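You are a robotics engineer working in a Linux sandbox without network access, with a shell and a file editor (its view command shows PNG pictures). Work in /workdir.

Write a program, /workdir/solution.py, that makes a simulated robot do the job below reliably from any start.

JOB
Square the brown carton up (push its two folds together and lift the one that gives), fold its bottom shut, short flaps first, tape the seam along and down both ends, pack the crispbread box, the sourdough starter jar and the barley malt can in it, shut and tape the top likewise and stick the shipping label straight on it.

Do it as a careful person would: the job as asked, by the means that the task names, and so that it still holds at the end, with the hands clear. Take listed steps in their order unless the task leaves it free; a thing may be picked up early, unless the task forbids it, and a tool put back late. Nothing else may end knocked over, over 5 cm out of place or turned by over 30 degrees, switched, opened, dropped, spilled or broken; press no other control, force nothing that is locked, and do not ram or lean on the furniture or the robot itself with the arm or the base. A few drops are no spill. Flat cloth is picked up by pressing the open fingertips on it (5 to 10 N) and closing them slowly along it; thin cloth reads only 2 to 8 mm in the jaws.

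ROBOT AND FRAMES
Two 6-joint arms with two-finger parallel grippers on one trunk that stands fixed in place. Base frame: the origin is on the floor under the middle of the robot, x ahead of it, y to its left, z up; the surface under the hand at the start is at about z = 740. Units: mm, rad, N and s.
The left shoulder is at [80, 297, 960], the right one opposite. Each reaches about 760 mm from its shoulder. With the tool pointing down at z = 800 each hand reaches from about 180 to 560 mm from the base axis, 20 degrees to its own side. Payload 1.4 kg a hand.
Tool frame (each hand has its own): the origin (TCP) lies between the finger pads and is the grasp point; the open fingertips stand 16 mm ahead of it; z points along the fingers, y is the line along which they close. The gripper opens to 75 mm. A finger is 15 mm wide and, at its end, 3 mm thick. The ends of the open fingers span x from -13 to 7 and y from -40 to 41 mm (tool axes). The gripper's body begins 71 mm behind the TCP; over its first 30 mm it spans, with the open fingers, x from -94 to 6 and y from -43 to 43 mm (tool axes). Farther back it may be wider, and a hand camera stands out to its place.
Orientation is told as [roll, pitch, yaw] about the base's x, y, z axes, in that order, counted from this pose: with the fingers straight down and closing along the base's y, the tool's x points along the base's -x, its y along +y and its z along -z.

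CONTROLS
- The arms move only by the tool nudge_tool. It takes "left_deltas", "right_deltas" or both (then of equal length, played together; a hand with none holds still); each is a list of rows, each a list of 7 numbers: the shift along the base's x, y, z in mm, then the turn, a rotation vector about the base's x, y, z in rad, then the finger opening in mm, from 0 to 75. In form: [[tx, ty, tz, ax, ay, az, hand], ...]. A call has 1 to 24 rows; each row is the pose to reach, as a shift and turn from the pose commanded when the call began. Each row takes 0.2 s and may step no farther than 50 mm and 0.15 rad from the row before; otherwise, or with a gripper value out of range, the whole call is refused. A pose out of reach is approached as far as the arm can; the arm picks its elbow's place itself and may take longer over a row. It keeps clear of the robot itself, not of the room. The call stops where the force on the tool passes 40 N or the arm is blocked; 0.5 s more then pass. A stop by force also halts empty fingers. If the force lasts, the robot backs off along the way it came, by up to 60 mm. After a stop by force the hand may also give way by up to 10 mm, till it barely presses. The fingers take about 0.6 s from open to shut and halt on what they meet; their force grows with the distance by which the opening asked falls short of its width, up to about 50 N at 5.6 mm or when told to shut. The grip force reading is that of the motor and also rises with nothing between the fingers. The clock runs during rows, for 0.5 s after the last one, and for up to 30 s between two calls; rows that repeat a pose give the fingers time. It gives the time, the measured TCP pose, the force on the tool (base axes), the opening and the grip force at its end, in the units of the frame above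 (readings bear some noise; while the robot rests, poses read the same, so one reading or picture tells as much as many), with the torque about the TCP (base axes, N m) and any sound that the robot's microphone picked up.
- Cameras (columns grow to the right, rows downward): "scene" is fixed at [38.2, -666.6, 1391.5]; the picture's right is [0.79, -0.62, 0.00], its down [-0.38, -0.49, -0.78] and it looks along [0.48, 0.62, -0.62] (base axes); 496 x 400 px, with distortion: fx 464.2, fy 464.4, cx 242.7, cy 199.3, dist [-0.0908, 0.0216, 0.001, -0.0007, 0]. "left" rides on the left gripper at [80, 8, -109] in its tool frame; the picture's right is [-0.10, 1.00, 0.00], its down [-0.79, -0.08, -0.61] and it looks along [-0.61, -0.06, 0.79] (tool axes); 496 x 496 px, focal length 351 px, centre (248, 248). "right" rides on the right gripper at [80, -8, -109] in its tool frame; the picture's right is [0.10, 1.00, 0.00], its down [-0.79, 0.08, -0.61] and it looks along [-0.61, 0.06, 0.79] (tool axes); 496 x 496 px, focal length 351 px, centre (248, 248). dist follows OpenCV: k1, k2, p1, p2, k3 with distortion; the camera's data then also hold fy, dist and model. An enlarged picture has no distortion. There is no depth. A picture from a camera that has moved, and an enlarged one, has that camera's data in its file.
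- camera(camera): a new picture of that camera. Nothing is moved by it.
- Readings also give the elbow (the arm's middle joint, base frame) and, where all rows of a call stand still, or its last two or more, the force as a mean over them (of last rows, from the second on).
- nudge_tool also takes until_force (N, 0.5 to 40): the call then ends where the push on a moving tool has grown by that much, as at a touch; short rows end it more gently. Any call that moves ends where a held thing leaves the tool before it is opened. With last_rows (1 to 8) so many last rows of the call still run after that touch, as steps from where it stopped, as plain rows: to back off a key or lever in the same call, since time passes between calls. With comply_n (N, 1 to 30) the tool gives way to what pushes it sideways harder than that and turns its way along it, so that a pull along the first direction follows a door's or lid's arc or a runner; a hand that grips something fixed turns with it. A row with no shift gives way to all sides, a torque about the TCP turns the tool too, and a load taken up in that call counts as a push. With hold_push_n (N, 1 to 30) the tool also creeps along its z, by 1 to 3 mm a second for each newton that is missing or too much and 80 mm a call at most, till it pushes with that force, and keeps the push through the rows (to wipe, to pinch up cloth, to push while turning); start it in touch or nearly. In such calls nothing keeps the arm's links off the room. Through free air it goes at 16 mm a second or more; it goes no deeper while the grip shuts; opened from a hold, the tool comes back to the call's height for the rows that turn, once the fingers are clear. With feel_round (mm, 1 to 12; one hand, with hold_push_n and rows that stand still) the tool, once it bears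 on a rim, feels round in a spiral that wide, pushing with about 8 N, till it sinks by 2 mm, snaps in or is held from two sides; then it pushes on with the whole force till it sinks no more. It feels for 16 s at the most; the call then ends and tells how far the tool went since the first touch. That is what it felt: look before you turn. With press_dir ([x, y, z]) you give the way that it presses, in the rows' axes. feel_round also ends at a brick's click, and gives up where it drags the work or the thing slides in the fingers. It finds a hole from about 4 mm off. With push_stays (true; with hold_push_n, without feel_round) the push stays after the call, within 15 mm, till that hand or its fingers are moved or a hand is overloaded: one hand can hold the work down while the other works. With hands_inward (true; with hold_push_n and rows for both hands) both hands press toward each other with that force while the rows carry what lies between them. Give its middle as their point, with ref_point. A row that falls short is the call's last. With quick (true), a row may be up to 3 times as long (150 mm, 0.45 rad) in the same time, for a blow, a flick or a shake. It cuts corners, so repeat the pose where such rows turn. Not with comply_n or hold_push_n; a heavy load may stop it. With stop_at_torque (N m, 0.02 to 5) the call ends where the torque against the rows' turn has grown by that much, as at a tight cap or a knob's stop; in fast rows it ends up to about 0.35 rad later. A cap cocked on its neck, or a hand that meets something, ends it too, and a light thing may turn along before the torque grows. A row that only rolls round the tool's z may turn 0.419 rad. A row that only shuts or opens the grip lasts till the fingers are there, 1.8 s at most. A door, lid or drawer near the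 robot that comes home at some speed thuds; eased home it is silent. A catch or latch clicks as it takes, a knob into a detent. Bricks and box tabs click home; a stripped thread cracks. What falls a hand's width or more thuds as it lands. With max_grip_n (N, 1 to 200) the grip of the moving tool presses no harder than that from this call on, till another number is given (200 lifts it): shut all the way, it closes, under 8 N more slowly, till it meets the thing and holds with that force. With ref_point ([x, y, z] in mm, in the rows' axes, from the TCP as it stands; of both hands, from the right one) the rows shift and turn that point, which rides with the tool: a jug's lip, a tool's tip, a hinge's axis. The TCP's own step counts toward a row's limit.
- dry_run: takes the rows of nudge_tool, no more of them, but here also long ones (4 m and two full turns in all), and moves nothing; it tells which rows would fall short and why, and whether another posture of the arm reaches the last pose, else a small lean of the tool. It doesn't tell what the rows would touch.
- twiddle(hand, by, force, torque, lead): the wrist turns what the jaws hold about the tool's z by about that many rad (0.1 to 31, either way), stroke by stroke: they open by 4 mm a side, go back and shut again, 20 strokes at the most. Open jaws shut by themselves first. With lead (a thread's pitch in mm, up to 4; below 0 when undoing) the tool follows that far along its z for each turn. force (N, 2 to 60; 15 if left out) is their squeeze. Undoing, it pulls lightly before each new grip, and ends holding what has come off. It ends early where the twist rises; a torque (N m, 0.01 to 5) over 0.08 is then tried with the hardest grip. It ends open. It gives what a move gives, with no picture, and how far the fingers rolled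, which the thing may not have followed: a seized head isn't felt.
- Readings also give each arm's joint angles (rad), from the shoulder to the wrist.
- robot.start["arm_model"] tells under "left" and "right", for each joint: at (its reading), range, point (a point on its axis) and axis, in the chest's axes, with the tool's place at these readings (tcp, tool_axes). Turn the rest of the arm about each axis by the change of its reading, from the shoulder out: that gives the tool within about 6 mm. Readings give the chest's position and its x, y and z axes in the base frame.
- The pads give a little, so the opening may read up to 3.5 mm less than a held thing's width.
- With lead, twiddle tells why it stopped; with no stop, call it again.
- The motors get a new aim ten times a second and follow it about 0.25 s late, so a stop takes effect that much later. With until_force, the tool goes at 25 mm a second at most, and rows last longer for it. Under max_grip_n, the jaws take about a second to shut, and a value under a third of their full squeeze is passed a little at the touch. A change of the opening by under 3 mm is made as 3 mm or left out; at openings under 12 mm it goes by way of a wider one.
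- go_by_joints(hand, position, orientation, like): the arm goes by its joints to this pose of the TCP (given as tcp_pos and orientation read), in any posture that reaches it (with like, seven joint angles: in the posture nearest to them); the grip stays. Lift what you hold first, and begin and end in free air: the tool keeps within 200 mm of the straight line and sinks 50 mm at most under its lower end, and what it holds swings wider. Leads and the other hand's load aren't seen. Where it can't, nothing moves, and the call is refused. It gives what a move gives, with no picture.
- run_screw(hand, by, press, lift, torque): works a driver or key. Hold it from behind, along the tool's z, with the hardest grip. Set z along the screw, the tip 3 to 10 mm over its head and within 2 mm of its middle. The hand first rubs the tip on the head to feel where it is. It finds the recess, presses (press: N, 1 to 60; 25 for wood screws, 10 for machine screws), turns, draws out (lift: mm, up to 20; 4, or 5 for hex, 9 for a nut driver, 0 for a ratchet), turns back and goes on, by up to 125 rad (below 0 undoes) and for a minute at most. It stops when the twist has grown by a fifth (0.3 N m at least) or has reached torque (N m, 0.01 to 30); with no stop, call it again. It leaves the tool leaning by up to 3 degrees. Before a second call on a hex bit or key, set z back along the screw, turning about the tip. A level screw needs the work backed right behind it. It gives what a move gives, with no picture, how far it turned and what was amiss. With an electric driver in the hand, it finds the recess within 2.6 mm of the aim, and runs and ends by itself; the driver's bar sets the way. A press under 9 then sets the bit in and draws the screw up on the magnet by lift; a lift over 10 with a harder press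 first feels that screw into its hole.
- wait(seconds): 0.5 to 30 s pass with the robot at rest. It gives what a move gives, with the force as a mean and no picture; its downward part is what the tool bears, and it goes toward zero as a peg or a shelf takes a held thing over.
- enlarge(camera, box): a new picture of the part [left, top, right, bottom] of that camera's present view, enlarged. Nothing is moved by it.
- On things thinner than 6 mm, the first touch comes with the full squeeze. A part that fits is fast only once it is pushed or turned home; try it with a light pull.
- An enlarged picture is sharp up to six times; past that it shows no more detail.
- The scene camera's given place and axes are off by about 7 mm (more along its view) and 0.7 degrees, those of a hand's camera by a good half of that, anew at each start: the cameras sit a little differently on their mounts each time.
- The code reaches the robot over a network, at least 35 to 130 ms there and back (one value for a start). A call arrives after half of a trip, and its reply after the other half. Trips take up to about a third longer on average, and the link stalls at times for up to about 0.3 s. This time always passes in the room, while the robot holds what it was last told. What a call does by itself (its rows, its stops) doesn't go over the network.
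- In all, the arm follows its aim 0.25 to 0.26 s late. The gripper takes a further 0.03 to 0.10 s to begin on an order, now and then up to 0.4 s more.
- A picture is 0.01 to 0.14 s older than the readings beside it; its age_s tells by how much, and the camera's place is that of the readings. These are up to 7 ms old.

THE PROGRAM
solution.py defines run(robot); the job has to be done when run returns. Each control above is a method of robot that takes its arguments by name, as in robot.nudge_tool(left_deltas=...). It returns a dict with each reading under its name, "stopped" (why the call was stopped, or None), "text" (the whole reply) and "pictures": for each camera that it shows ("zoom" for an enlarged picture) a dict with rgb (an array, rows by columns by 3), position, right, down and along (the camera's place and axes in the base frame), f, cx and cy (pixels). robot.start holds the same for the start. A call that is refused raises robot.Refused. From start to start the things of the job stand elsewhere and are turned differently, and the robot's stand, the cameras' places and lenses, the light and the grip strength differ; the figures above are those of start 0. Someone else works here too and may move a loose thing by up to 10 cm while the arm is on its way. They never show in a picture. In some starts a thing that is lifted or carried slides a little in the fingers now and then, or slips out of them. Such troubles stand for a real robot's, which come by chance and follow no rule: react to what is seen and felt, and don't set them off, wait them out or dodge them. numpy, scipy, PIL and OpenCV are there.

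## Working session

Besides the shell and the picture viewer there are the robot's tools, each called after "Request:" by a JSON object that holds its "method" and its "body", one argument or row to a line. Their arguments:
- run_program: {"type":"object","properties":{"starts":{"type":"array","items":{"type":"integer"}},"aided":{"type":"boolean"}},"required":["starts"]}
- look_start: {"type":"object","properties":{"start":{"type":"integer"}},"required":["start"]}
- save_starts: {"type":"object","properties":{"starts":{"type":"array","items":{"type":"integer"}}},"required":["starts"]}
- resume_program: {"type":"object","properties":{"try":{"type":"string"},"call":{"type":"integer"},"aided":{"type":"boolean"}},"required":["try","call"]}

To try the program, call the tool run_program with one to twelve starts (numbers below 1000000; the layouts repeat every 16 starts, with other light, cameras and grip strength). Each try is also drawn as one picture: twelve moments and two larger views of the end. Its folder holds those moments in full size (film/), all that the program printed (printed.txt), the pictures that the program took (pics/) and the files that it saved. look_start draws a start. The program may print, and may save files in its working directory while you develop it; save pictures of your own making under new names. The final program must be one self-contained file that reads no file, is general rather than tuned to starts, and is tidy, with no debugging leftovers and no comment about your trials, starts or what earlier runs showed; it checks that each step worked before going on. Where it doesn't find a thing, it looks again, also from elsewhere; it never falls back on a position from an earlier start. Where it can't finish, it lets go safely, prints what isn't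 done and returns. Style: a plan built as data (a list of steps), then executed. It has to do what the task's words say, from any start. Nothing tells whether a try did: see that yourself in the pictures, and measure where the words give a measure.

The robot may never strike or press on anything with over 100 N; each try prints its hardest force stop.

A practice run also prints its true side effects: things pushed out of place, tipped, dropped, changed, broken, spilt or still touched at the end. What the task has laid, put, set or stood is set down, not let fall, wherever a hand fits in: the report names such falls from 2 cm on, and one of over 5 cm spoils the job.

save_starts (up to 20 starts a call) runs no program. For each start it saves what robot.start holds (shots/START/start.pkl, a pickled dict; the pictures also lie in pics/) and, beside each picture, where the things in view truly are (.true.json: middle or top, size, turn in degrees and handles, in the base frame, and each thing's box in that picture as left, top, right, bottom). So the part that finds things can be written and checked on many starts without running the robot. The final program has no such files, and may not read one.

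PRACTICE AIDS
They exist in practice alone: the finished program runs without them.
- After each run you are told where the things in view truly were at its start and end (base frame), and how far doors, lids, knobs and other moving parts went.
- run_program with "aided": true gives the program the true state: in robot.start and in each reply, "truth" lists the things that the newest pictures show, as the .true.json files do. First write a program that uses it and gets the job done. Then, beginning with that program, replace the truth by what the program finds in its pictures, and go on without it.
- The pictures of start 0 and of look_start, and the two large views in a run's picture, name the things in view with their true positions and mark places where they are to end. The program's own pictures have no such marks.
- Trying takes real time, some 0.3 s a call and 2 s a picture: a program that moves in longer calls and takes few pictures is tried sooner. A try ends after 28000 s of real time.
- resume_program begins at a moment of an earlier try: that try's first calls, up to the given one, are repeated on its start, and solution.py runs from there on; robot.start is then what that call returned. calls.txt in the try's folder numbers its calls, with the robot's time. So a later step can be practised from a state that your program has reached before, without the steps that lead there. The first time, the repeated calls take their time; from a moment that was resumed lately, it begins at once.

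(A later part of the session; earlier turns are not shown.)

Request:
{"method": "run_program", "body": {
  "starts": [16,17],
  "aided": true
}}

```text
start 16: the program ran to its end; ended at 1043 s after 608 calls; force stops 0; side effects: none; picture: runs/101_start16/film.png
truly, at the start (base frame, mm): brown carton middle [512.0, 150.0, 742.0], turned -87.0 degrees; crispbread box middle [314.0, 205.0, 773.0], turned -85.0 degrees; brown carton inside top [468.0, 148.0, 818.0], turned -87.0 degrees; sourdough starter jar middle [312.0, -245.0, 776.0], turned -141.0 degrees; barley malt can middle [451.0, -432.0, 775.0], turned -88.0 degrees; shipping label middle [594.0, 367.0, 815.0], turned -102.0 degrees; brown carton left bottom flap middle [426.0, 181.0, 748.0], turned to 0.0 degrees (shut 90.0, open 0.0); brown carton front bottom flap middle [423.0, 146.0, 742.0], turned to 0.0 degrees (shut 90.0, open 0.0); brown carton left wall middle [511.0, 185.0, 748.0], turned to 2.0 degrees (shut 90.0, open 0.0); brown carton back bottom flap middle [431.0, -4.0, 751.0], turned to 0.0 degrees (shut 90.0, open 0.0); brown carton right bottom flap middle [436.0, -38.0, 744.0], turned to -0.0 degrees (shut 90.0, open 0.0); brown carton left top flap middle [595.0, 190.0, 748.0], turned to 0.0 degrees (shut 90.0, open 0.0); brown carton back wall middle [519.0, 1.0, 751.0], turned to 178.0 degrees (shut 90.0, open 0.0); brown carton right wall middle [521.0, -35.0, 744.0], turned to 2.0 degrees (shut 90.0, open 0.0); brown carton front top flap middle [601.0, 155.0, 742.0], turned to 0.0 degrees (shut 90.0, open 0.0); label feeder middle [620.0, 362.0, 777.0], turned -102.0 degrees
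truly, at the end (base frame, mm): brown carton middle [410.0, 99.0, 792.0], turned 32.0 degrees; shipping label middle [437.0, 63.0, 845.0], turned -58.0 degrees; bakery door lever middle [139.0, 636.0, 1021.0], turned to -0.0 degrees (shut 0.0, open 40.0); brown carton front top flap middle [430.0, 67.0, 843.0], turned to 90.2 degrees (shut 90.0, open 0.0); brown carton left wall middle [358.0, -23.0, 792.0], turned to 87.4 degrees (shut 90.0, open 0.0); brown carton left top flap middle [389.0, -2.0, 837.0], turned to 93.7 degrees (shut 90.0, open 0.0); red tape gun middle [552.0, -292.0, 769.0], turned 10.0 degrees; brown carton right top flap middle [516.0, 73.0, 839.0], turned to 89.9 degrees (shut 90.0, open 0.0); brown carton back top flap middle [476.0, 5.0, 843.0], turned to 90.0 degrees (shut 90.0, open 0.0); brown carton right wall middle [548.0, 95.0, 792.0], turned to 87.4 degrees (shut 90.0, open 0.0); brown carton back wall middle [496.0, -28.0, 792.0], turned to 92.6 degrees (shut 90.0, open 0.0); label feeder middle [620.0, 362.0, 777.0], turned -102.0 degrees
truly, parts that move: brown carton left bottom flap turns from 90 (shut) to 0 (open) degrees: 0 at the start, 0 to 172 on the way, 91.4 at the end; brown carton front bottom flap turns from 90 (shut) to 0 (open) degrees: 0 at the start, -0.1 to 90.4 on the way, 90 at the end; brown carton left wall turns from 90 (shut) to 0 (open) degrees: 2 at the start, 2 to 132.2 on the way, 87.4 at the end; brown carton back bottom flap turns from 90 (shut) to 0 (open) degrees: 0 at the start, 0 to 90.4 on the way, 90 at the end; brown carton right bottom flap turns from 90 (shut) to 0 (open) degrees: -0 at the start, -0 to 172 on the way, 89.7 at the end; brown carton left top flap turns from 90 (shut) to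 0 (open) degrees: 0 at the start, 0 to 172 on the way, 93.7 at the end; brown carton back wall turns from 90 (shut) to 0 (open) degrees: 178 at the start, 47.8 to 178 on the way, 92.6 at the end; brown carton right wall turns from 90 (shut) to 0 (open) degrees: 2 at the start, 2 to 132.2 on the way, 87.4 at the end

start 17: the program ran to its end; ended at 1071 s after 589 calls; force stops 0; side effects: none; picture: runs/101_start17/film.png
truly, at the start (base frame, mm): crispbread box middle [357.0, 365.0, 773.0], turned -40.0 degrees; brown carton inside top [420.0, 162.0, 818.0], turned -115.0 degrees; sourdough starter jar middle [366.0, -210.0, 776.0], turned 36.0 degrees; barley malt can middle [324.0, -418.0, 775.0], turned -119.0 degrees; shipping label middle [572.0, 384.0, 815.0], turned -74.0 degrees; brown carton right bottom flap middle [306.0, 11.0, 744.0], turned to -0.0 degrees (shut 90.0, open 0.0); brown carton left bottom flap middle [398.0, 211.0, 748.0], turned to 0.0 degrees (shut 90.0, open 0.0); brown carton back bottom flap middle [317.0, 44.0, 751.0], turned to 0.0 degrees (shut 90.0, open 0.0); brown carton front bottom flap middle [380.0, 180.0, 742.0], turned to 0.0 degrees (shut 90.0, open 0.0); brown carton right wall middle [383.0, -25.0, 744.0], turned to 2.0 degrees (shut 90.0, open 0.0); brown carton back wall middle [398.0, 7.0, 751.0], turned to 178.0 degrees (shut 90.0, open 0.0); brown carton left wall middle [475.0, 175.0, 748.0], turned to 2.0 degrees (shut 90.0, open 0.0); brown carton back top flap middle [479.0, -30.0, 751.0], turned to 0.0 degrees (shut 90.0, open 0.0); brown carton left top flap middle [552.0, 140.0, 748.0], turned to 0.0 degrees (shut 90.0, open 0.0); brown carton front top flap middle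 [541.0, 106.0, 742.0], turned to 0.0 degrees (shut 90.0, open 0.0); label feeder middle [597.0, 391.0, 777.0], turned -74.0 degrees
truly, at the end (base frame, mm): brown carton middle [407.0, 100.0, 792.0], turned 32.0 degrees; shipping label middle [434.0, 69.0, 845.0], turned -57.0 degrees; bakery door lever middle [138.0, 636.0, 1021.0], turned to -0.0 degrees (shut 0.0, open 40.0); brown carton front top flap middle [427.0, 68.0, 843.0], turned to 90.2 degrees (shut 90.0, open 0.0); brown carton left wall middle [356.0, -23.0, 792.0], turned to 87.4 degrees (shut 90.0, open 0.0); brown carton left top flap middle [387.0, -1.0, 836.0], turned to 94.0 degrees (shut 90.0, open 0.0); brown carton right top flap middle [514.0, 75.0, 839.0], turned to 89.9 degrees (shut 90.0, open 0.0); label feeder middle [598.0, 391.0, 777.0], turned -74.0 degrees; brown carton back top flap middle [474.0, 6.0, 843.0], turned to 90.0 degrees (shut 90.0, open 0.0); brown carton right wall middle [545.0, 97.0, 792.0], turned to 87.4 degrees (shut 90.0, open 0.0); brown carton back wall middle [494.0, -26.0, 792.0], turned to 92.6 degrees (shut 90.0, open 0.0); red tape gun middle [605.0, -314.0, 769.0], turned -7.0 degrees
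truly, parts that move: brown carton right bottom flap turns from 90 (shut) to 0 (open) degrees: -0 at the start, -0 to 172 on the way, 89.7 at the end; brown carton left bottom flap turns from 90 (shut) to 0 (open) degrees: 0 at the start, 0 to 172 on the way, 94.5 at the end; brown carton back bottom flap turns from 90 (shut) to 0 (open) degrees: 0 at the start, -1.5 to 90.5 on the way, 90 at the end; brown carton front bottom flap turns from 90 (shut) to 0 (open) degrees: 0 at the start, -1.5 to 90.5 on the way, 90 at the end; brown carton right wall turns from 90 (shut) to 0 (open) degrees: 2 at the start, 2 to 135 on the way, 87.4 at the end; brown carton back wall turns from 90 (shut) to 0 (open) degrees: 178 at the start, 45 to 178 on the way, 92.6 at the end; brown carton left wall turns from 90 (shut) to 0 (open) degrees: 2 at the start, 2 to 135 on the way, 87.4 at the end; brown carton back top flap turns from 90 (shut) to 0 (open) degrees: 0 at the start, -1.4 to 90.3 on the way, 90 at the end
```

```bash
cd /workdir; dev/brief 101
```

```text
#### 101_start16
== step 0 after call 0 clock 0.0 real 0 find the things
[27] find sourdough starter jar None
TROUBLE 0 Trouble('the sourdough starter jar is not to be seen') survey:1447
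Could not find the things: the sourdough starter jar is not to be seen.
   recovered; held {} packed set()
== step 0 after call 31 clock 48.9 real 76 find the things
[57] find crispbread box m=0.56
TROUBLE 20 Trouble('the carton does not stay put') approach:1644 < lay_label:2347
   recovered; held {'left': 'shipping label'} packed {'crispbread box', 'barley malt can', 'sourdough starter jar'}
== step 23 after call 608 clock 1042.9 real 2140 END
   before step 4: fold 88    before step 5: fold 88 
    goods crispbread box [-2.5 -1.1 29.0] [451.0, 33.0, 777.0] y-58.0 t0
    goods sourdough starter jar [77.5 42.1 35.0] [496.0, 112.0, 783.0] y-167.0 t0
    goods barley malt can [51.9 -19.7 34.0] [507.0, 46.0, 782.0] y3.0 t0
[607] see shipping label [437.2 63.6 844.9] yaw 31.8 | err [0.2 0.6 -0.1] yaw -58.0 tilt 0 m=0.76 moved 2
#### 101_start17
== step 0 after call 0 clock 0.0 real 0 find the things
TROUBLE 4 Trouble('the carton has not gone over') tumble:1806 < traced:2693
   recovered; held {} packed set()
  !! right room -0.07 q 0.34 1.13 0.24 1.53 1.08 0.25
  !! right room -0.04 q 0.35 1.11 0.25 1.52 1.10 0.20
  [142] >> stopped in row 8 (right hand): the held thing left the tool; the commanded pose is now the measured one
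  [407] >> stopped in row 3 (right hand): the arm was blocked (hand on something outside); the commanded pose is now the measured one
  [417] >> stopped in row 1 (right hand): the arm was blocked (hand on something outside); the commanded pose is now the measured one
TROUBLE 15 Trouble('stopped in row 1 (right hand): the arm was blocked (hand on something outside)') after_stop:493 < run:477 < run_stages:2607 < fold_second_long_flap:1965 < fold_top_flaps:2030
Could not fold the top flaps: stopped in row 1 (right hand): the arm was blocked (hand on something outside).
   recovered; held {} packed {'barley malt can', 'sourdough starter jar', 'crispbread box'}
== step 23 after call 589 clock 1071.0 real 2144 END
   before step 4: fold 88    before step 4: fold 92    before step 5: fold 75 
    goods crispbread box [-9.0 1.8 29.0] [444.0, 33.0, 777.0] y-59.0 t0
    goods sourdough starter jar [77.5 42.1 35.0] [496.0, 113.0, 783.0] y158.0 t0
    goods barley malt can [51.4 -20.5 34.0] [507.0, 46.0, 782.0] y-27.0 t0
[588] see shipping label [433.6 67.6 844.9] yaw 32.5 | err [-0.4 -1.4 -0.1] yaw -57.0 tilt 0 m=0.72 moved 4
```

```bash
cd /workdir; awk '/== step 4 /,/== step 5 /' runs/101_start17/log.txt | cut -c1-200; rm -f tmp/a.png; python3 - <<'E'
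import cv2,glob,numpy as np
ims=[cv2.imread(sorted(glob.glob(f'runs/101_start{s}/see*.jpg'))[-1])[:400] for s in (16,17)]
w=min(i.shape[1] for i in ims); cv2.imwrite('tmp/a.png',np.vstack([i[:,:w] for i in ims]))
E
```

```text
== step 4 after call 84 clock 142.6 real 217 stand the carton bottom up
[85] l [386.3 173.9 982.1] Fy -0.4 r [403.3 -1.8 965.5] Fy 3.1 | on [-87.3 -63.8 163.8] [88.5 -48.5 147.2] fold 88 ex[   1 -100    0] ey[100   1   0]
[85]  l tip=[386.3 173.9 982.1] e=[-0.7 1.3 -0.1] eR=[0.3 -0.2 -0.2] F=[3.9 -0.4 2.5] gap=0.0
[85]  r tip=[403.3 -1.8 965.5] e=[1.1 0.1 1.6] eR=[-0.0 -0.3 -0.1] F=[5.5 3.1 3.1] gap=0.0
[86] l [416.5 233.9 834.2] Fy 0.6 r [420.5 -60.3 835.3] Fy 0.9 | on [-147.0 -33.0 15.9] [147.2 -31.9 17.0] fold 88 ex[   1 -100    0] ey[100   1   0]
[89] see carton [450.4 86.6 818.5] yaw -89.2 fold 88 flaps [[0, 0, 0, 0], [0, 0, 0, 0]] | err [-0.6 -0.6 0.2] 0.2deg fold 88  m=0.93 moved 1
[90] l [412.4 199.6 822.5] Fy 7.0 r [419.6 -27.4 825.8] Fy -8.3 | on [-111.1 -39.6 4.2] [115.8 -32.4 7.5] fold 88 ex[   0 -100    0] ey[100   0   0]
[91] l [412.7 180.0 950.7] Fy 0.9 r [417.9 -4.6 955.4] Fy -3.2 | on [-56.4 -39.9 58.1] [118.1 -32.4 -2.5] fold 44 ex[ 17 -93  32] ey[ 85  -3 -53]
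[92] l [455.2 91.9 950.8] Fy 3.4 r [457.9 -90.1 952.9] Fy -1.2 | on [-56.8 -39.3 56.8] [115.1 -34.6 -2.6] fold 45 ex[ 17 -94  30] ey[ 83  -2 -55]
[93] l [458.0 107.3 906.2] Fy -0.7 r [456.2 -101.3 904.9] Fy 0.1 | on [-75.3 -34.4 66.8] [122.7 -54.8 4.3] fold 59 ex[ 12 -95  28] ey[ 99   9 -13]
[94] l [462.0 146.5 911.3] Fy -1.2 r [461.9 -145.7 910.7] Fy 0.9 | on [-120.8 -15.3 95.7] [169.6 -47.7 95.0] fold 73 ex[ 11 -99   0] ey[99 11  0]
[94]  l tip=[461.6 146.4 910.6] e=[-0.2 -3.1 3.9] eR=[-1.8 -0.1 -0.2] F=[-0.8 -1.2 -2.4] gap=0.0
[94]  r tip=[461.4 -145.1 910.3] e=[-0.3 4.3 3.6] eR=[1.9 0.3 0.4] F=[-0.8 0.9 -2.8] gap=0.0
[95] l [393.5 67.6 1034.0] Fy 3.2 r [387.2 -105.1 1024.8] Fy -0.1 | on [-49.9 -92.0 218.4] [121.0 -117.4 209.1] fold 73 ex[ 11 -99   0] ey[99 11  0]
[96] l [382.3 52.7 1029.7] Fy 3.6 r [392.3 -99.5 1010.7] Fy -0.7 | on [-36.3 -104.9 214.1] [116.0 -111.7 195.1] fold 73 ex[ 11 -99   0] ey[99 11  0]
[99] see carton [489.9 28.2 815.1] yaw -83.5 fold 73 flaps [[0, 0, 0, 0], [0, 0, 0, 0]] | err [-0.6 0.0 -0.6] 0.1deg fold 73  m=0.85 moved 68
TROUBLE 4 Trouble('the carton has not gone over') tumble:1806 < traced:2693
[99]  true [490.5 28.2 815.6] ex[ 11 -99   0] ey[99 11  0] yaw -83.7 fold 73 
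Could not stand the carton bottom up: the carton has not gone over.
== recover after call 99
[100]  l tip=[384.9 51.0 1031.0] e=[2.7 -1.7 1.1] eR=[-0.1 -0.6 -0.4] F=[-5.3 3.8 -4.6] gap=75.0
[101]  l tip=[378.5 55.8 1054.8] e=[3.1 -2.0 1.5] eR=[-0.3 -0.8 -0.5] F=[-3.7 3.8 -4.8] gap=75.0
[102]  r tip=[391.9 -99.3 1009.6] e=[0.1 0.3 -0.1] eR=[0.1 -0.1 0.0] F=[0.5 -0.2 3.3] gap=75.0
[103]  r tip=[377.6 -122.8 1097.0] e=[1.8 1.8 0.2] eR=[0.1 -0.7 0.3] F=[-5.7 -0.7 -6.2] gap=75.0
[107] see carton [489.4 28.0 815.1] yaw -83.4 fold 73 flaps [[0, 0, 0, 0], [0, 0, 0, 0]] | err [-1.1 -0.2 -0.6] 0.2deg fold 73  m=0.87 moved 1
   recovered; held {} packed set()
== step 3 after call 107 clock 186.2 real 279 square the carton up
[108]  l tip=[432.9 100.3 977.4] e=[-1.0 -0.3 -1.4] eR=[0.2 0.6 -0.4] F=[-0.4 -0.6 1.9] gap=0.0
[108]  r tip=[427.5 -71.2 958.2] e=[1.5 0.4 -2.2] eR=[0.1 0.4 -0.4] F=[1.1 -0.9 1.8] gap=40.0
[112] see carton [492.1 29.0 815.2] yaw -83.5 fold 73 flaps [[0, 0, 0, 0], [0, 0, 0, 0]] | err [1.5 0.8 -0.4] 0.1deg fold 73  m=0.82 moved 3
  !! right room -0.07 q 0.34 1.13 0.24 1.53 1.08 0.25
[117]  l tip=[470.3 251.4 916.7] e=[3.2 0.9 6.6] eR=[-0.0 -1.1 -0.2] F=[0.4 -0.7 -2.3] gap=0.0
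[117]  r tip=[510.2 -35.8 963.4] e=[10.6 5.5 7.4] eR=[1.9 -4.4 0.4] F=[-5.0 -0.4 0.2] gap=40.0
  !! right room -0.04 q 0.35 1.11 0.25 1.52 1.10 0.20
[121] see carton [484.9 32.7 818.4] yaw -84.8 fold 92 flaps [[0, 0, 0, 0], [0, 0, 0, 0]] | err [-0.4 -1.4 0.1] 0.1deg fold 92  m=0.83 moved 16
   least room step 3 -0.07 r J0
== step 4 after call 121 clock 221.5 real 333 stand the carton bottom up
[122] l [432.4 118.1 985.8] Fy 0.1 r [430.1 -54.0 965.3] Fy 1.6 | on [-88.4 -45.1 167.5] [82.8 -62.8 147.0] fold 92 ex[   9 -100    0] ey[100   9   0]
[122]  l tip=[432.4 118.1 985.8] e=[0.8 -0.4 3.6] eR=[-0.0 -0.5 -0.4] F=[0.5 0.1 -1.1] gap=0.0
[122]  r tip=[430.1 -54.0 965.3] e=[1.1 -0.7 1.4] eR=[0.0 -0.6 0.0] F=[5.5 1.6 2.0] gap=0.0
[123] l [438.4 175.6 834.1] Fy -0.2 r [467.5 -118.5 836.0] Fy -0.9 | on [-145.1 -34.0 15.8] [150.4 -31.4 17.7] fold 92 ex[   9 -100    0] ey[100   9   0]
[126] see carton [485.1 32.7 818.5] yaw -84.6 fold 92 flaps [[0, 0, 0, 0], [0, 0, 0, 0]] | err [-0.1 -1.4 0.1] 0.2deg fold 92  m=0.88 moved 0
[127] l [440.9 143.1 823.1] Fy 6.1 r [461.5 -82.9 823.8] Fy -6.6 | on [-112.4 -37.4 4.8] [114.6 -35.0 5.5] fold 92 ex[   8 -100    0] ey[100   8   0]
[128] l [444.9 142.2 944.9] Fy 6.5 r [464.2 -85.0 938.9] Fy -7.8 | on [-111.8 -42.7 12.8] [116.1 -41.1 4.6] fold 78 ex[ 12 -99  -1] ey[ 13   3 -99]
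[129] l [460.5 110.7 903.5] Fy 10.1 r [463.3 -113.5 905.6] Fy -8.7 | on [-108.8 -37.5 15.4] [115.1 -39.6 4.8] fold 76 ex[   6 -100    0] ey[   0    0 -100]
[130] l [465.9 153.0 910.1] Fy -0.4 r [461.9 -150.7 907.1] Fy 0.4 | on [-150.6 -44.1 24.4] [152.3 -41.1 2.1] fold 76 ex[   6 -100    0] ey[   0    0 -100]
[130]  l tip=[465.4 149.2 910.1] e=[3.5 -0.6 3.5] eR=[-0.2 -0.6 -0.0] F=[1.5 -0.4 -2.9] gap=0.0
[130]  r tip=[462.3 -149.2 906.8] e=[0.5 0.7 0.3] eR=[-0.0 0.3 -0.1] F=[-0.7 0.4 -3.1] gap=0.0
[131] l [387.3 99.9 1009.7] Fy 0.3 r [338.6 -30.1 1012.6] Fy 5.0 | on [-102.4 -143.7 -57.3] [24.5 -146.6 -113.7] fold 76 ex[   6 -100    0] ey[   0    0 -100]
[132] l [390.4 102.8 1010.3] Fy 1.7 r [341.7 -42.4 1012.8] Fy 2.4 | on [-105.1 -144.3 -54.0] [36.9 -146.8 -111.3] fold 76 ex[   6 -100    0] ey[   0    0 -100]
[135] see carton [451.4 0.4 865.7] yaw -86.8 fold 75 flaps [[52, 0, 0, 0], [0, 0, 0, 0]] | err [0.7 -0.8 -0.3] 0.2deg fold 76  m=0.90 moved 4
   least room step 4 0.11 l J4
== step 5 after call 135 clock 255.6 real 382 fold the short bottom flaps
```

View /workdir/tmp/a.png

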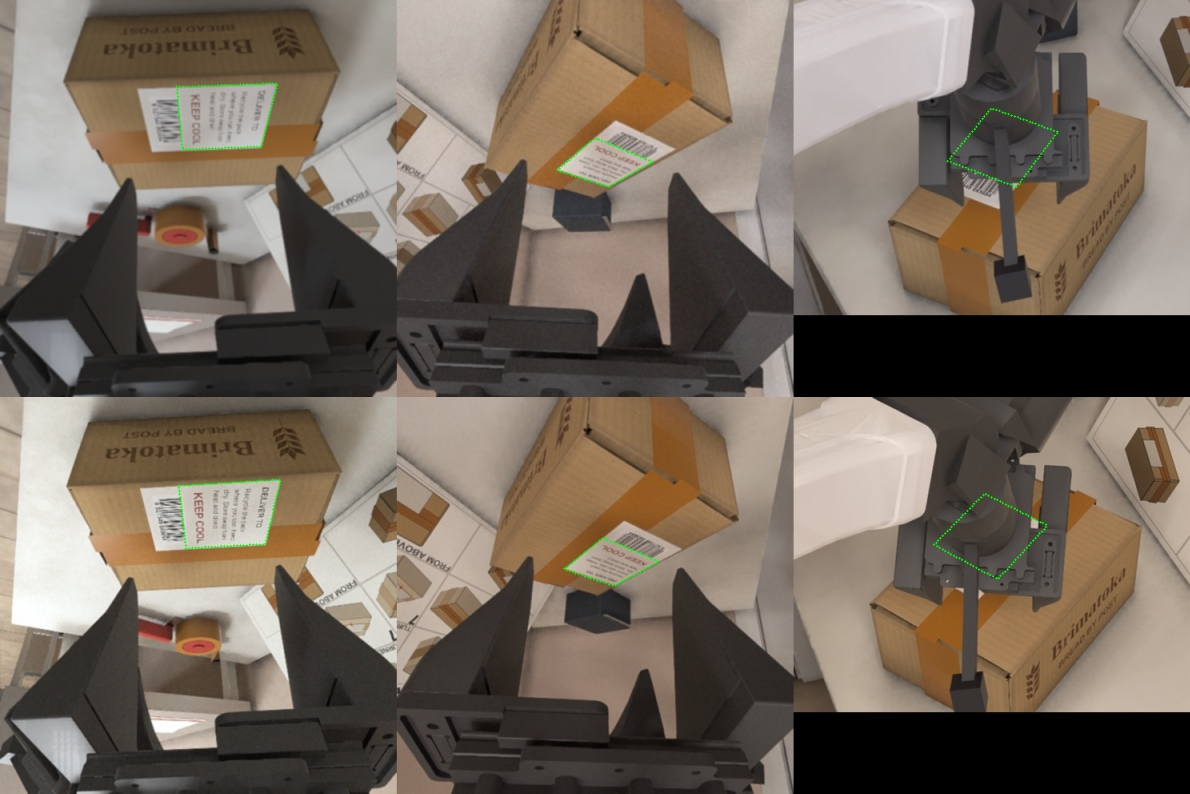

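```bash
cd /workdir; ls; wc -l src/*.py; cat dev/exp.py
```

```text
dev
pics
runs
shots
solution.py
src
src_083
src_088
start0
tmp
   249 src/10_geometry.py
   415 src/20_arms.py
   320 src/30_vision.py
   212 src/40_things.py
   257 src/50_bench.py
   130 src/60_goods.py
   278 src/70_carton.py
   169 src/75_flaps.py
   172 src/80_tape.py
    76 src/85_pack.py
   103 src/87_label.py
    93 src/90_plan.py
  2474 total
TRIES = 3
_tumble = tumble
def traced(bench, **kw):
    Dev.trace = True
    try: _tumble(bench, **kw)
    finally: Dev.trace = False
PLAN = [s._replace(action=traced) if s.action is _tumble else s for s in PLAN]
def run(robot):
    dev_plan(robot)
```

```bash
cd /workdir; cat src/70_carton.py
```

```text
# ---------------------------------------------------------------- squaring the carton up

HALF_OPEN = 15.0


def leaning(arms, hand, point, yaw, side, lean=8):
    """Tool axes that lean forward as far as it takes to reach a point with the fingertips."""
    while lean < 45 and arms.room(hand, placed(point, down(yaw, lean, side))) < 0.25:
        lean += 2
    return down(yaw, lean, side)


def lies_ready(carton, site):
    return abs(wrap(carton.pose.yaw + 90)) < 7 and norm((carton.pose.p - site)[:2]) < 18


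def flat_shift(arms, carton, site):
    """Stages in which two fingertips take the flat carton by opposite edges toward the site, and its track."""
    askew = wrap(carton.pose.yaw + 90)
    if abs(askew) <= 45:
        across, angle = -185 * X, -askew
    else:
        across = max((125.6 * Y, -125.6 * Y, 185 * X, -185 * X), key=lambda v: (carton.pose.R @ unit(v))[1])
        slant = wrap(bearing(carton.pose.R @ across) - 90)
        angle = float(np.clip(math.copysign(36, askew) - askew, -54 - slant, 54 - slant))
    toward_robot = np.cross(Z, unit(across)) * np.clip(carton.pose.p[0] - 440, 0, 38)
    there = Pose(level(site, carton.pose.p[2]), carton.pose.R)
    poses = [carton.pose, carton.pose.toward(there, 0.5), there] + [there.turned(Z, angle * k / 4) for k in range(1, 5)]

    def stage(pose, out, height, force, pace):
        ways = {}
        for hand, s in SIDE.items():
            inward = -s * pose.R @ unit(across)
            point = level(pose(s * across + toward_robot) - (2.5 + out) * inward, TABLE + 2 + height)
            R = leaning(arms, hand, point, 0.6 * wrap(bearing(pose.R @ across) - 90), -12 * s)
            at_low_fold = s * across[0] < 0 and not height
            ways[hand] = Way(placed(point, R), 0, force * inward - 1.3 * at_low_fold * Z, pace=pace)
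        return ways

    return [stage(poses[0], 14, 50, 0, 30), stage(poses[0], 14, 12, 0, 15), stage(poses[0], 12, 0, 0, 5),
            *[stage(pose, 0, 0, 5, 5 if pose is poses[0] else 9) for pose in poses],
            stage(poses[-1], 10, 2, 0, 5), stage(poses[-1], 16, 60, 0, 15)], [carton.moved(pose) for pose in poses]


def approach(bench, plan, name='carton', leeway=35.0):
    """Brings the hands to the first stage of a plan made for a thing, and makes sure that it is still there."""
    for _ in range(4):
        thing = bench.things[name]
        stages = plan(thing)
        if any(Router(bench.arms, []).clearance(hand, joints_for(hand, way.pose)[0], gap=way.gap) < -8
               for stage in stages for hand, way in stage.items()):
            raise Trouble(f'the {name} is too near the robot')
        bench.go(stages[0])
        shift, angle = bench.look(thing, [hand for hand in bench.free if hand in stages[0]]).pose.gap_to(thing.pose)
        if shift + 100 * angle > leeway:
            break
        if shift + 100 * angle < 12:
            return plan(bench.things[name])
    raise Trouble(f'the {name} does not stay put')


def lay_ready(bench):
    """Slides the flat carton to the site, with a fold toward each hand."""
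    for _ in range(6):
        if bench.inspect().fold > HALF_OPEN or lies_ready(bench.carton, bench.flat_site):
            return
        stages = approach(bench, lambda carton: flat_shift(bench.arms, carton, bench.flat_site)[0])
        bench.arms.run(*stages[:2])
        bench.arms.settle(*HANDS)
        bench.arms.run(*stages[2:])
        bench.put(flat_shift(bench.arms, bench.carton, bench.flat_site)[1][-1])
    raise Trouble('the flat carton does not come round')


HOOK_GAP = 40.0
LOWER_TIP, UPPER_TIP = TIP - HOOK_GAP / 2 * Y, TIP + HOOK_GAP / 2 * Y


def squaring(carton, height=9.5):
    """Stages: the left fingertips stop one fold, the right ones push the other at that height, lift it and bend it over."""
    along, middle = heading(carton.pose.yaw), level(carton.sheared(0).pose.p, TABLE)
    axes = {'left': down(carton.pose.yaw + 90, 8, -30), 'right': down(carton.pose.yaw + 90, 8, 30)}

    def stop(out, above, force=0.0, pace=5):
        push = force * along - (1.5 * Z if force else 0)
        return Way(placed(middle - (186 + out) * along + above * Z, axes['left']), 0, push, pace=pace)

    def prise(out, above, force=0.0, pace=4, rest=0):
        point = middle + (185 + out) * along + (height + above) * Z
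        return Way(placed(point, axes['right'], LOWER_TIP), HOOK_GAP, -force * along, LOWER_TIP, pace, rest)

    def bend(fold, push=0.0, seat=0.0, above=0.0, pace=6, rest=0):
        wall = cos(fold) * along + sin(fold) * Z
        point = middle + 38 * along + WIDE * wall + (CARD + 2 + above) * Z
        return Way(placed(point, axes['right'], LOWER_TIP), HOOK_GAP, -push * along - seat * wall, LOWER_TIP, pace, rest)

    stages = [{'left': stop(10, 50), 'right': prise(16, 40)}, {'left': stop(8, 14, pace=15), 'right': prise(14, 10, pace=15)},
              {'left': stop(7, 7), 'right': prise(10, 0, rest=1)}, {'left': stop(2, 2), 'right': prise(3, 0)},
              {'left': stop(0, 2, 6), 'right': prise(0, 0, 6, rest=2)},
              {'left': stop(0, 2, 22), 'right': prise(0, 0, 22, rest=1)},
              {'left': stop(0, 2, 22), 'right': prise(-4, 25, 22, 3)},
              {'left': stop(0, 2, 18), 'right': prise(-11, 48, 18, 4, rest=1)}]
    if carton.fold > HALF_OPEN:
        stages = [{'left': stop(10, 50), 'right': bend(carton.fold, above=45)},
                  {'left': stop(7, 7), 'right': bend(carton.fold, above=10)}, {'left': stop(2, 2), 'right': bend(carton.fold)}]
    stages += [{'left': stop(0, 2, push + seat * cos(fold)), 'right': bend(fold, push, seat)} for fold, push, seat in
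               ((35, 6, 7), (48, 5, 6), (60, 4.5, 6), (75, 4, 6), (90, 4, 6), (102, 4, 7)) if fold > carton.fold]
    stages += [{'left': stop(25, 20, pace=10)}, {'left': stop(70, 90, pace=30)}, {'left': stop(90, 170, pace=30)}]
    stages += [{'right': bend(fold, 5.5, 7, rest=3 * (fold > 145))} for fold in (114, 126, 137, 147)]
    stages += [{'right': bend(fold, 0.5, 3, pace=5)} for fold in (136, 125, 113, 102, 92)]
    stages += [{'right': bend(91, above=above, pace=pace)} for above, pace in ((10, 4), (50, 20))]
    return stages


def prise_open(bench):
    """Pushes the folds together till the right one comes up, and gives the stages that follow."""
    arms, height = bench.arms, 9.5

    def span():
        return norm(arms.tip('left') - arms.pose('right')(LOWER_TIP))

    for _ in range(5):
        stages = approach(bench, lambda carton: squaring(carton, height))
        arms.run(*stages[1:3])
        arms.settle('right')
        arms.run(*stages[3:5])
        if span() < 362:
            height -= 2
        else:
            arms.run(stages[5])
            pushed = span()
            arms.run(*stages[6:8])
            if span() < pushed - 2:
                return stages[8:]
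            height += 1.5
        arms.run(*stages[4:2:-1], stages[1])
    raise Trouble('the carton does not open')


def is_square(carton):
    return abs(carton.fold - 90) < 15


def square_up(bench):
    if bench.carton.standing:
        return
    if not is_square(bench.carton):
        bench.arms.run(*(approach(bench, squaring)[1:] if bench.carton.fold > HALF_OPEN else prise_open(bench)))
        bench.inspect(bench.carton.sheared(88).doubting(fold=15))
    if not is_square(bench.carton):
        raise Trouble('the carton is not square')


# ---------------------------------------------------------------- turning it over and round

SEAM = 32.0
SQUEEZE = 8.5


def squeezing(half, point, line, lean, squeeze=0.0, weight=0.0, out=0.0, pace=12, rest=0, roll=0):
    """The stage that has closed fingertips on two walls, `half` to either side of a point on the bearing `line`.

    Rolled fingertips touch with one corner each, so that the carton swings freely between them.
    """
    local = TIP + roll / 2 * X
    return {hand: Way(placed(point + s * (half + out) * heading(line), down(line - 90, lean, -35 * s) @ turn(Z, -roll * s), local),
                      0, -s * squeeze * heading(line) - weight * Z, local, pace, rest) for hand, s in SIDE.items()}


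def leftward(direction):
    """The bearing of a line, taken toward the robot's left."""
    return 90 + wrap(bearing(direction) - 90, 180)


def hold_on(carton):
    """The bearing of the line on which two fingertips take the carton, and half its width there."""
    axis, width = (X, LONG) if abs(carton.pose.R[2, 2]) > 0.7 else (Z, WIDE)
    return leftward(carton.pose.R @ axis), width / 2 + CARD


def tumbling(carton, goal):
    """Stages that tip the carton over away from the robot till it stands, and the carton after each quarter turn.

    Closed fingertips press two walls near the end that is to come up, and the carton swings between them.
    """
    (across, half), quarters = hold_on(carton), 1 + carton.standing
    stage, depth = functools.partial(squeezing, half), (LONG + WIDE) / 2 + 2 * CARD - half
    turned = [carton.posed(Pose(goal, carton.pose.turned(heading(across), 90 * k).turned(Z, 90 - across).R))
              for k in range(quarters, 0, -1)]
    offset = math.copysign(45 if carton.standing else 36, turned[0].pose.R[2, 1]) * Y
    start, end = carton.pose(offset), turned[0].pose(offset)
    high = TABLE + math.hypot(depth, end[2] - TABLE) + 22
    roll = 0 if carton.standing else 14
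    stages = [stage(start + 15 * Z, across, 42, out=32, roll=roll), stage(start, across, 42, out=12, roll=roll),
              stage(start, across, 42, SQUEEZE, pace=4, rest=2, roll=roll)]
    if carton.standing:
        stages += [stage(level(start, high), across, 42, SQUEEZE, pace=8), stage(level(end, high), 90, 42, SQUEEZE, pace=8),
                   stage(level(end, high), 90, 6, SQUEEZE)]
    else:
        stages += [stage(start + 50 * Z, across, 30, SQUEEZE, pace=8, roll=roll),
                   stage(level(start, high), across, 8, SQUEEZE, pace=8, rest=4, roll=roll)]
    stage = functools.partial(stage, line=90, lean=6, roll=14)
    return stages + [stage(level(end, high), squeeze=SQUEEZE, pace=6, rest=8), stage(end + 6 * Z, squeeze=SQUEEZE, pace=5),
                     stage(end, squeeze=SQUEEZE, weight=1.5, pace=3, rest=1), stage(end, out=8, pace=4),
                     stage(end + 5 * Z, out=35)], turned


def tumble(bench, end_up):
    """Tips the carton over in the air and sets it down with that end up."""
    def is_over():
        return bench.carton.standing and bench.carton.upper_end == end_up

    if not is_over():
        bring_round(bench)
        goal = level(vec(max(455.0, bench.edge + (110 if hold_on(bench.carton)[1] > 100 else 135)), 0), TABLE)
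        stages = approach(bench, lambda carton: tumbling(carton, goal)[0])
        landed, *bench.landings = *tumbling(bench.carton, goal)[1], bench.carton
        bench.arms.run(*stages[1:])
        bench.inspect(landed.doubting(fold=5))
    if not is_over():
        raise Trouble('the carton has not gone over')
    bench.landings = []


def sliding(carton, goal, lean):
    """Stages in which closed fingertips take the carton by two walls and slide it to the goal pose."""
    def stage(pose, squeeze=0.0, out=0.0, above=0.0, pace=9):
        line, half = hold_on(carton.moved(pose))
        return squeezing(half, pose.p + (15 * carton.standing + above) * Z, line, lean, squeeze, 0, out, pace)

    return [stage(carton.pose, out=32, above=15), stage(carton.pose, out=12), stage(carton.pose, 6, pace=4),
            *[stage(carton.pose.toward(goal, share), 6) for share in (0.25, 0.5, 0.75, 1)],
            stage(goal, out=8, pace=4), stage(goal, out=35, above=5)]


def swivelling(carton, goal, hand, wall, shift, yaw, lean):
    """Stages in which a hand takes a standing long flap by its edge and slides the carton to the goal pose."""
    hinge = carton.hinge(carton.upper_end, wall)
    grip = Pose(hinge((0, shift, FLAP - 12)), down(bearing(hinge.R[:, 1]) + yaw, lean))
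    poses = [carton.pose.toward(goal, share) * carton.pose.inv() * grip for share in (0.25, 0.5, 0.75, 1)]
    ways = [Way(backed_off(grip), 50), Way(grip, 50, pace=12, rest=1), Way(grip, 0, rest=5)]
    ways += [Way(pose.shifted(2 * Z), 0, pace=12) for pose in poses]
    return [{hand: way} for way in ways + [Way(poses[-1], 0, rest=1), Way(poses[-1], 50, rest=4), Way(backed_off(poses[-1]), 50)]]


def site_for(bench, seam):
    """The carton's pose at the site; lying, it has an end toward the robot."""
    carton, seam = bench.carton, seam * bench.carton.standing
    R = turn(Z, wrap(seam + 90 - hold_on(carton)[0], 180)) @ carton.pose.R
    return Pose(level(bench.site + 40 * cos(seam) * Y, carton.pose.p[2]), R)


def at_site(bench, seam=SEAM):
    goal, exact = site_for(bench, seam), bench.carton.standing and seam == SEAM
    shift = (bench.carton.pose.p - goal.p) * (1, 1 if bench.carton.standing else 0.25, 0)
    return norm(shift) < (25 if exact else 35) and bench.carton.pose.gap_to(goal)[1] < (0.11 if exact else 0.22)


def bring_round(bench, seam=SEAM):
    """Brings the carton to the site, with its long walls on the bearing `seam`, unless it is there."""
    for _ in range(4):
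        if at_site(bench, seam):
            return
        carton, goal = bench.carton, site_for(bench, seam)
        can_pinch = carton.standing and carton.upper_flaps[LONG_WALLS].max() < 20
        if can_pinch and max(abs(hold_on(carton)[0] - 90), seam) > 50:
            hand, *hold = max(itertools.product(HANDS, LONG_WALLS, (-70, -35, 0, 35, 70), (0, 180), (15, 28, 42)), key=lambda choice: min(
                40.0, bench.ease(swivelling(carton, goal, *choice), ['carton'])) - 0.03 * abs(choice[2]))
            bench.go({OTHER[hand]: HOME[OTHER[hand]]})
            stages = approach(bench, lambda seen: swivelling(seen, goal, hand, *hold))
        else:
            lean = max((30, 20, 42, 10), key=lambda slant: min(25.0, bench.ease(sliding(carton, goal, slant), ['carton'])))
            stages = approach(bench, lambda seen: sliding(seen, goal, lean))
        bench.arms.run(*stages[1:])
        bench.inspect(bench.carton.moved(goal).doubting(fold=5))
    raise Trouble('the carton does not come round')
```

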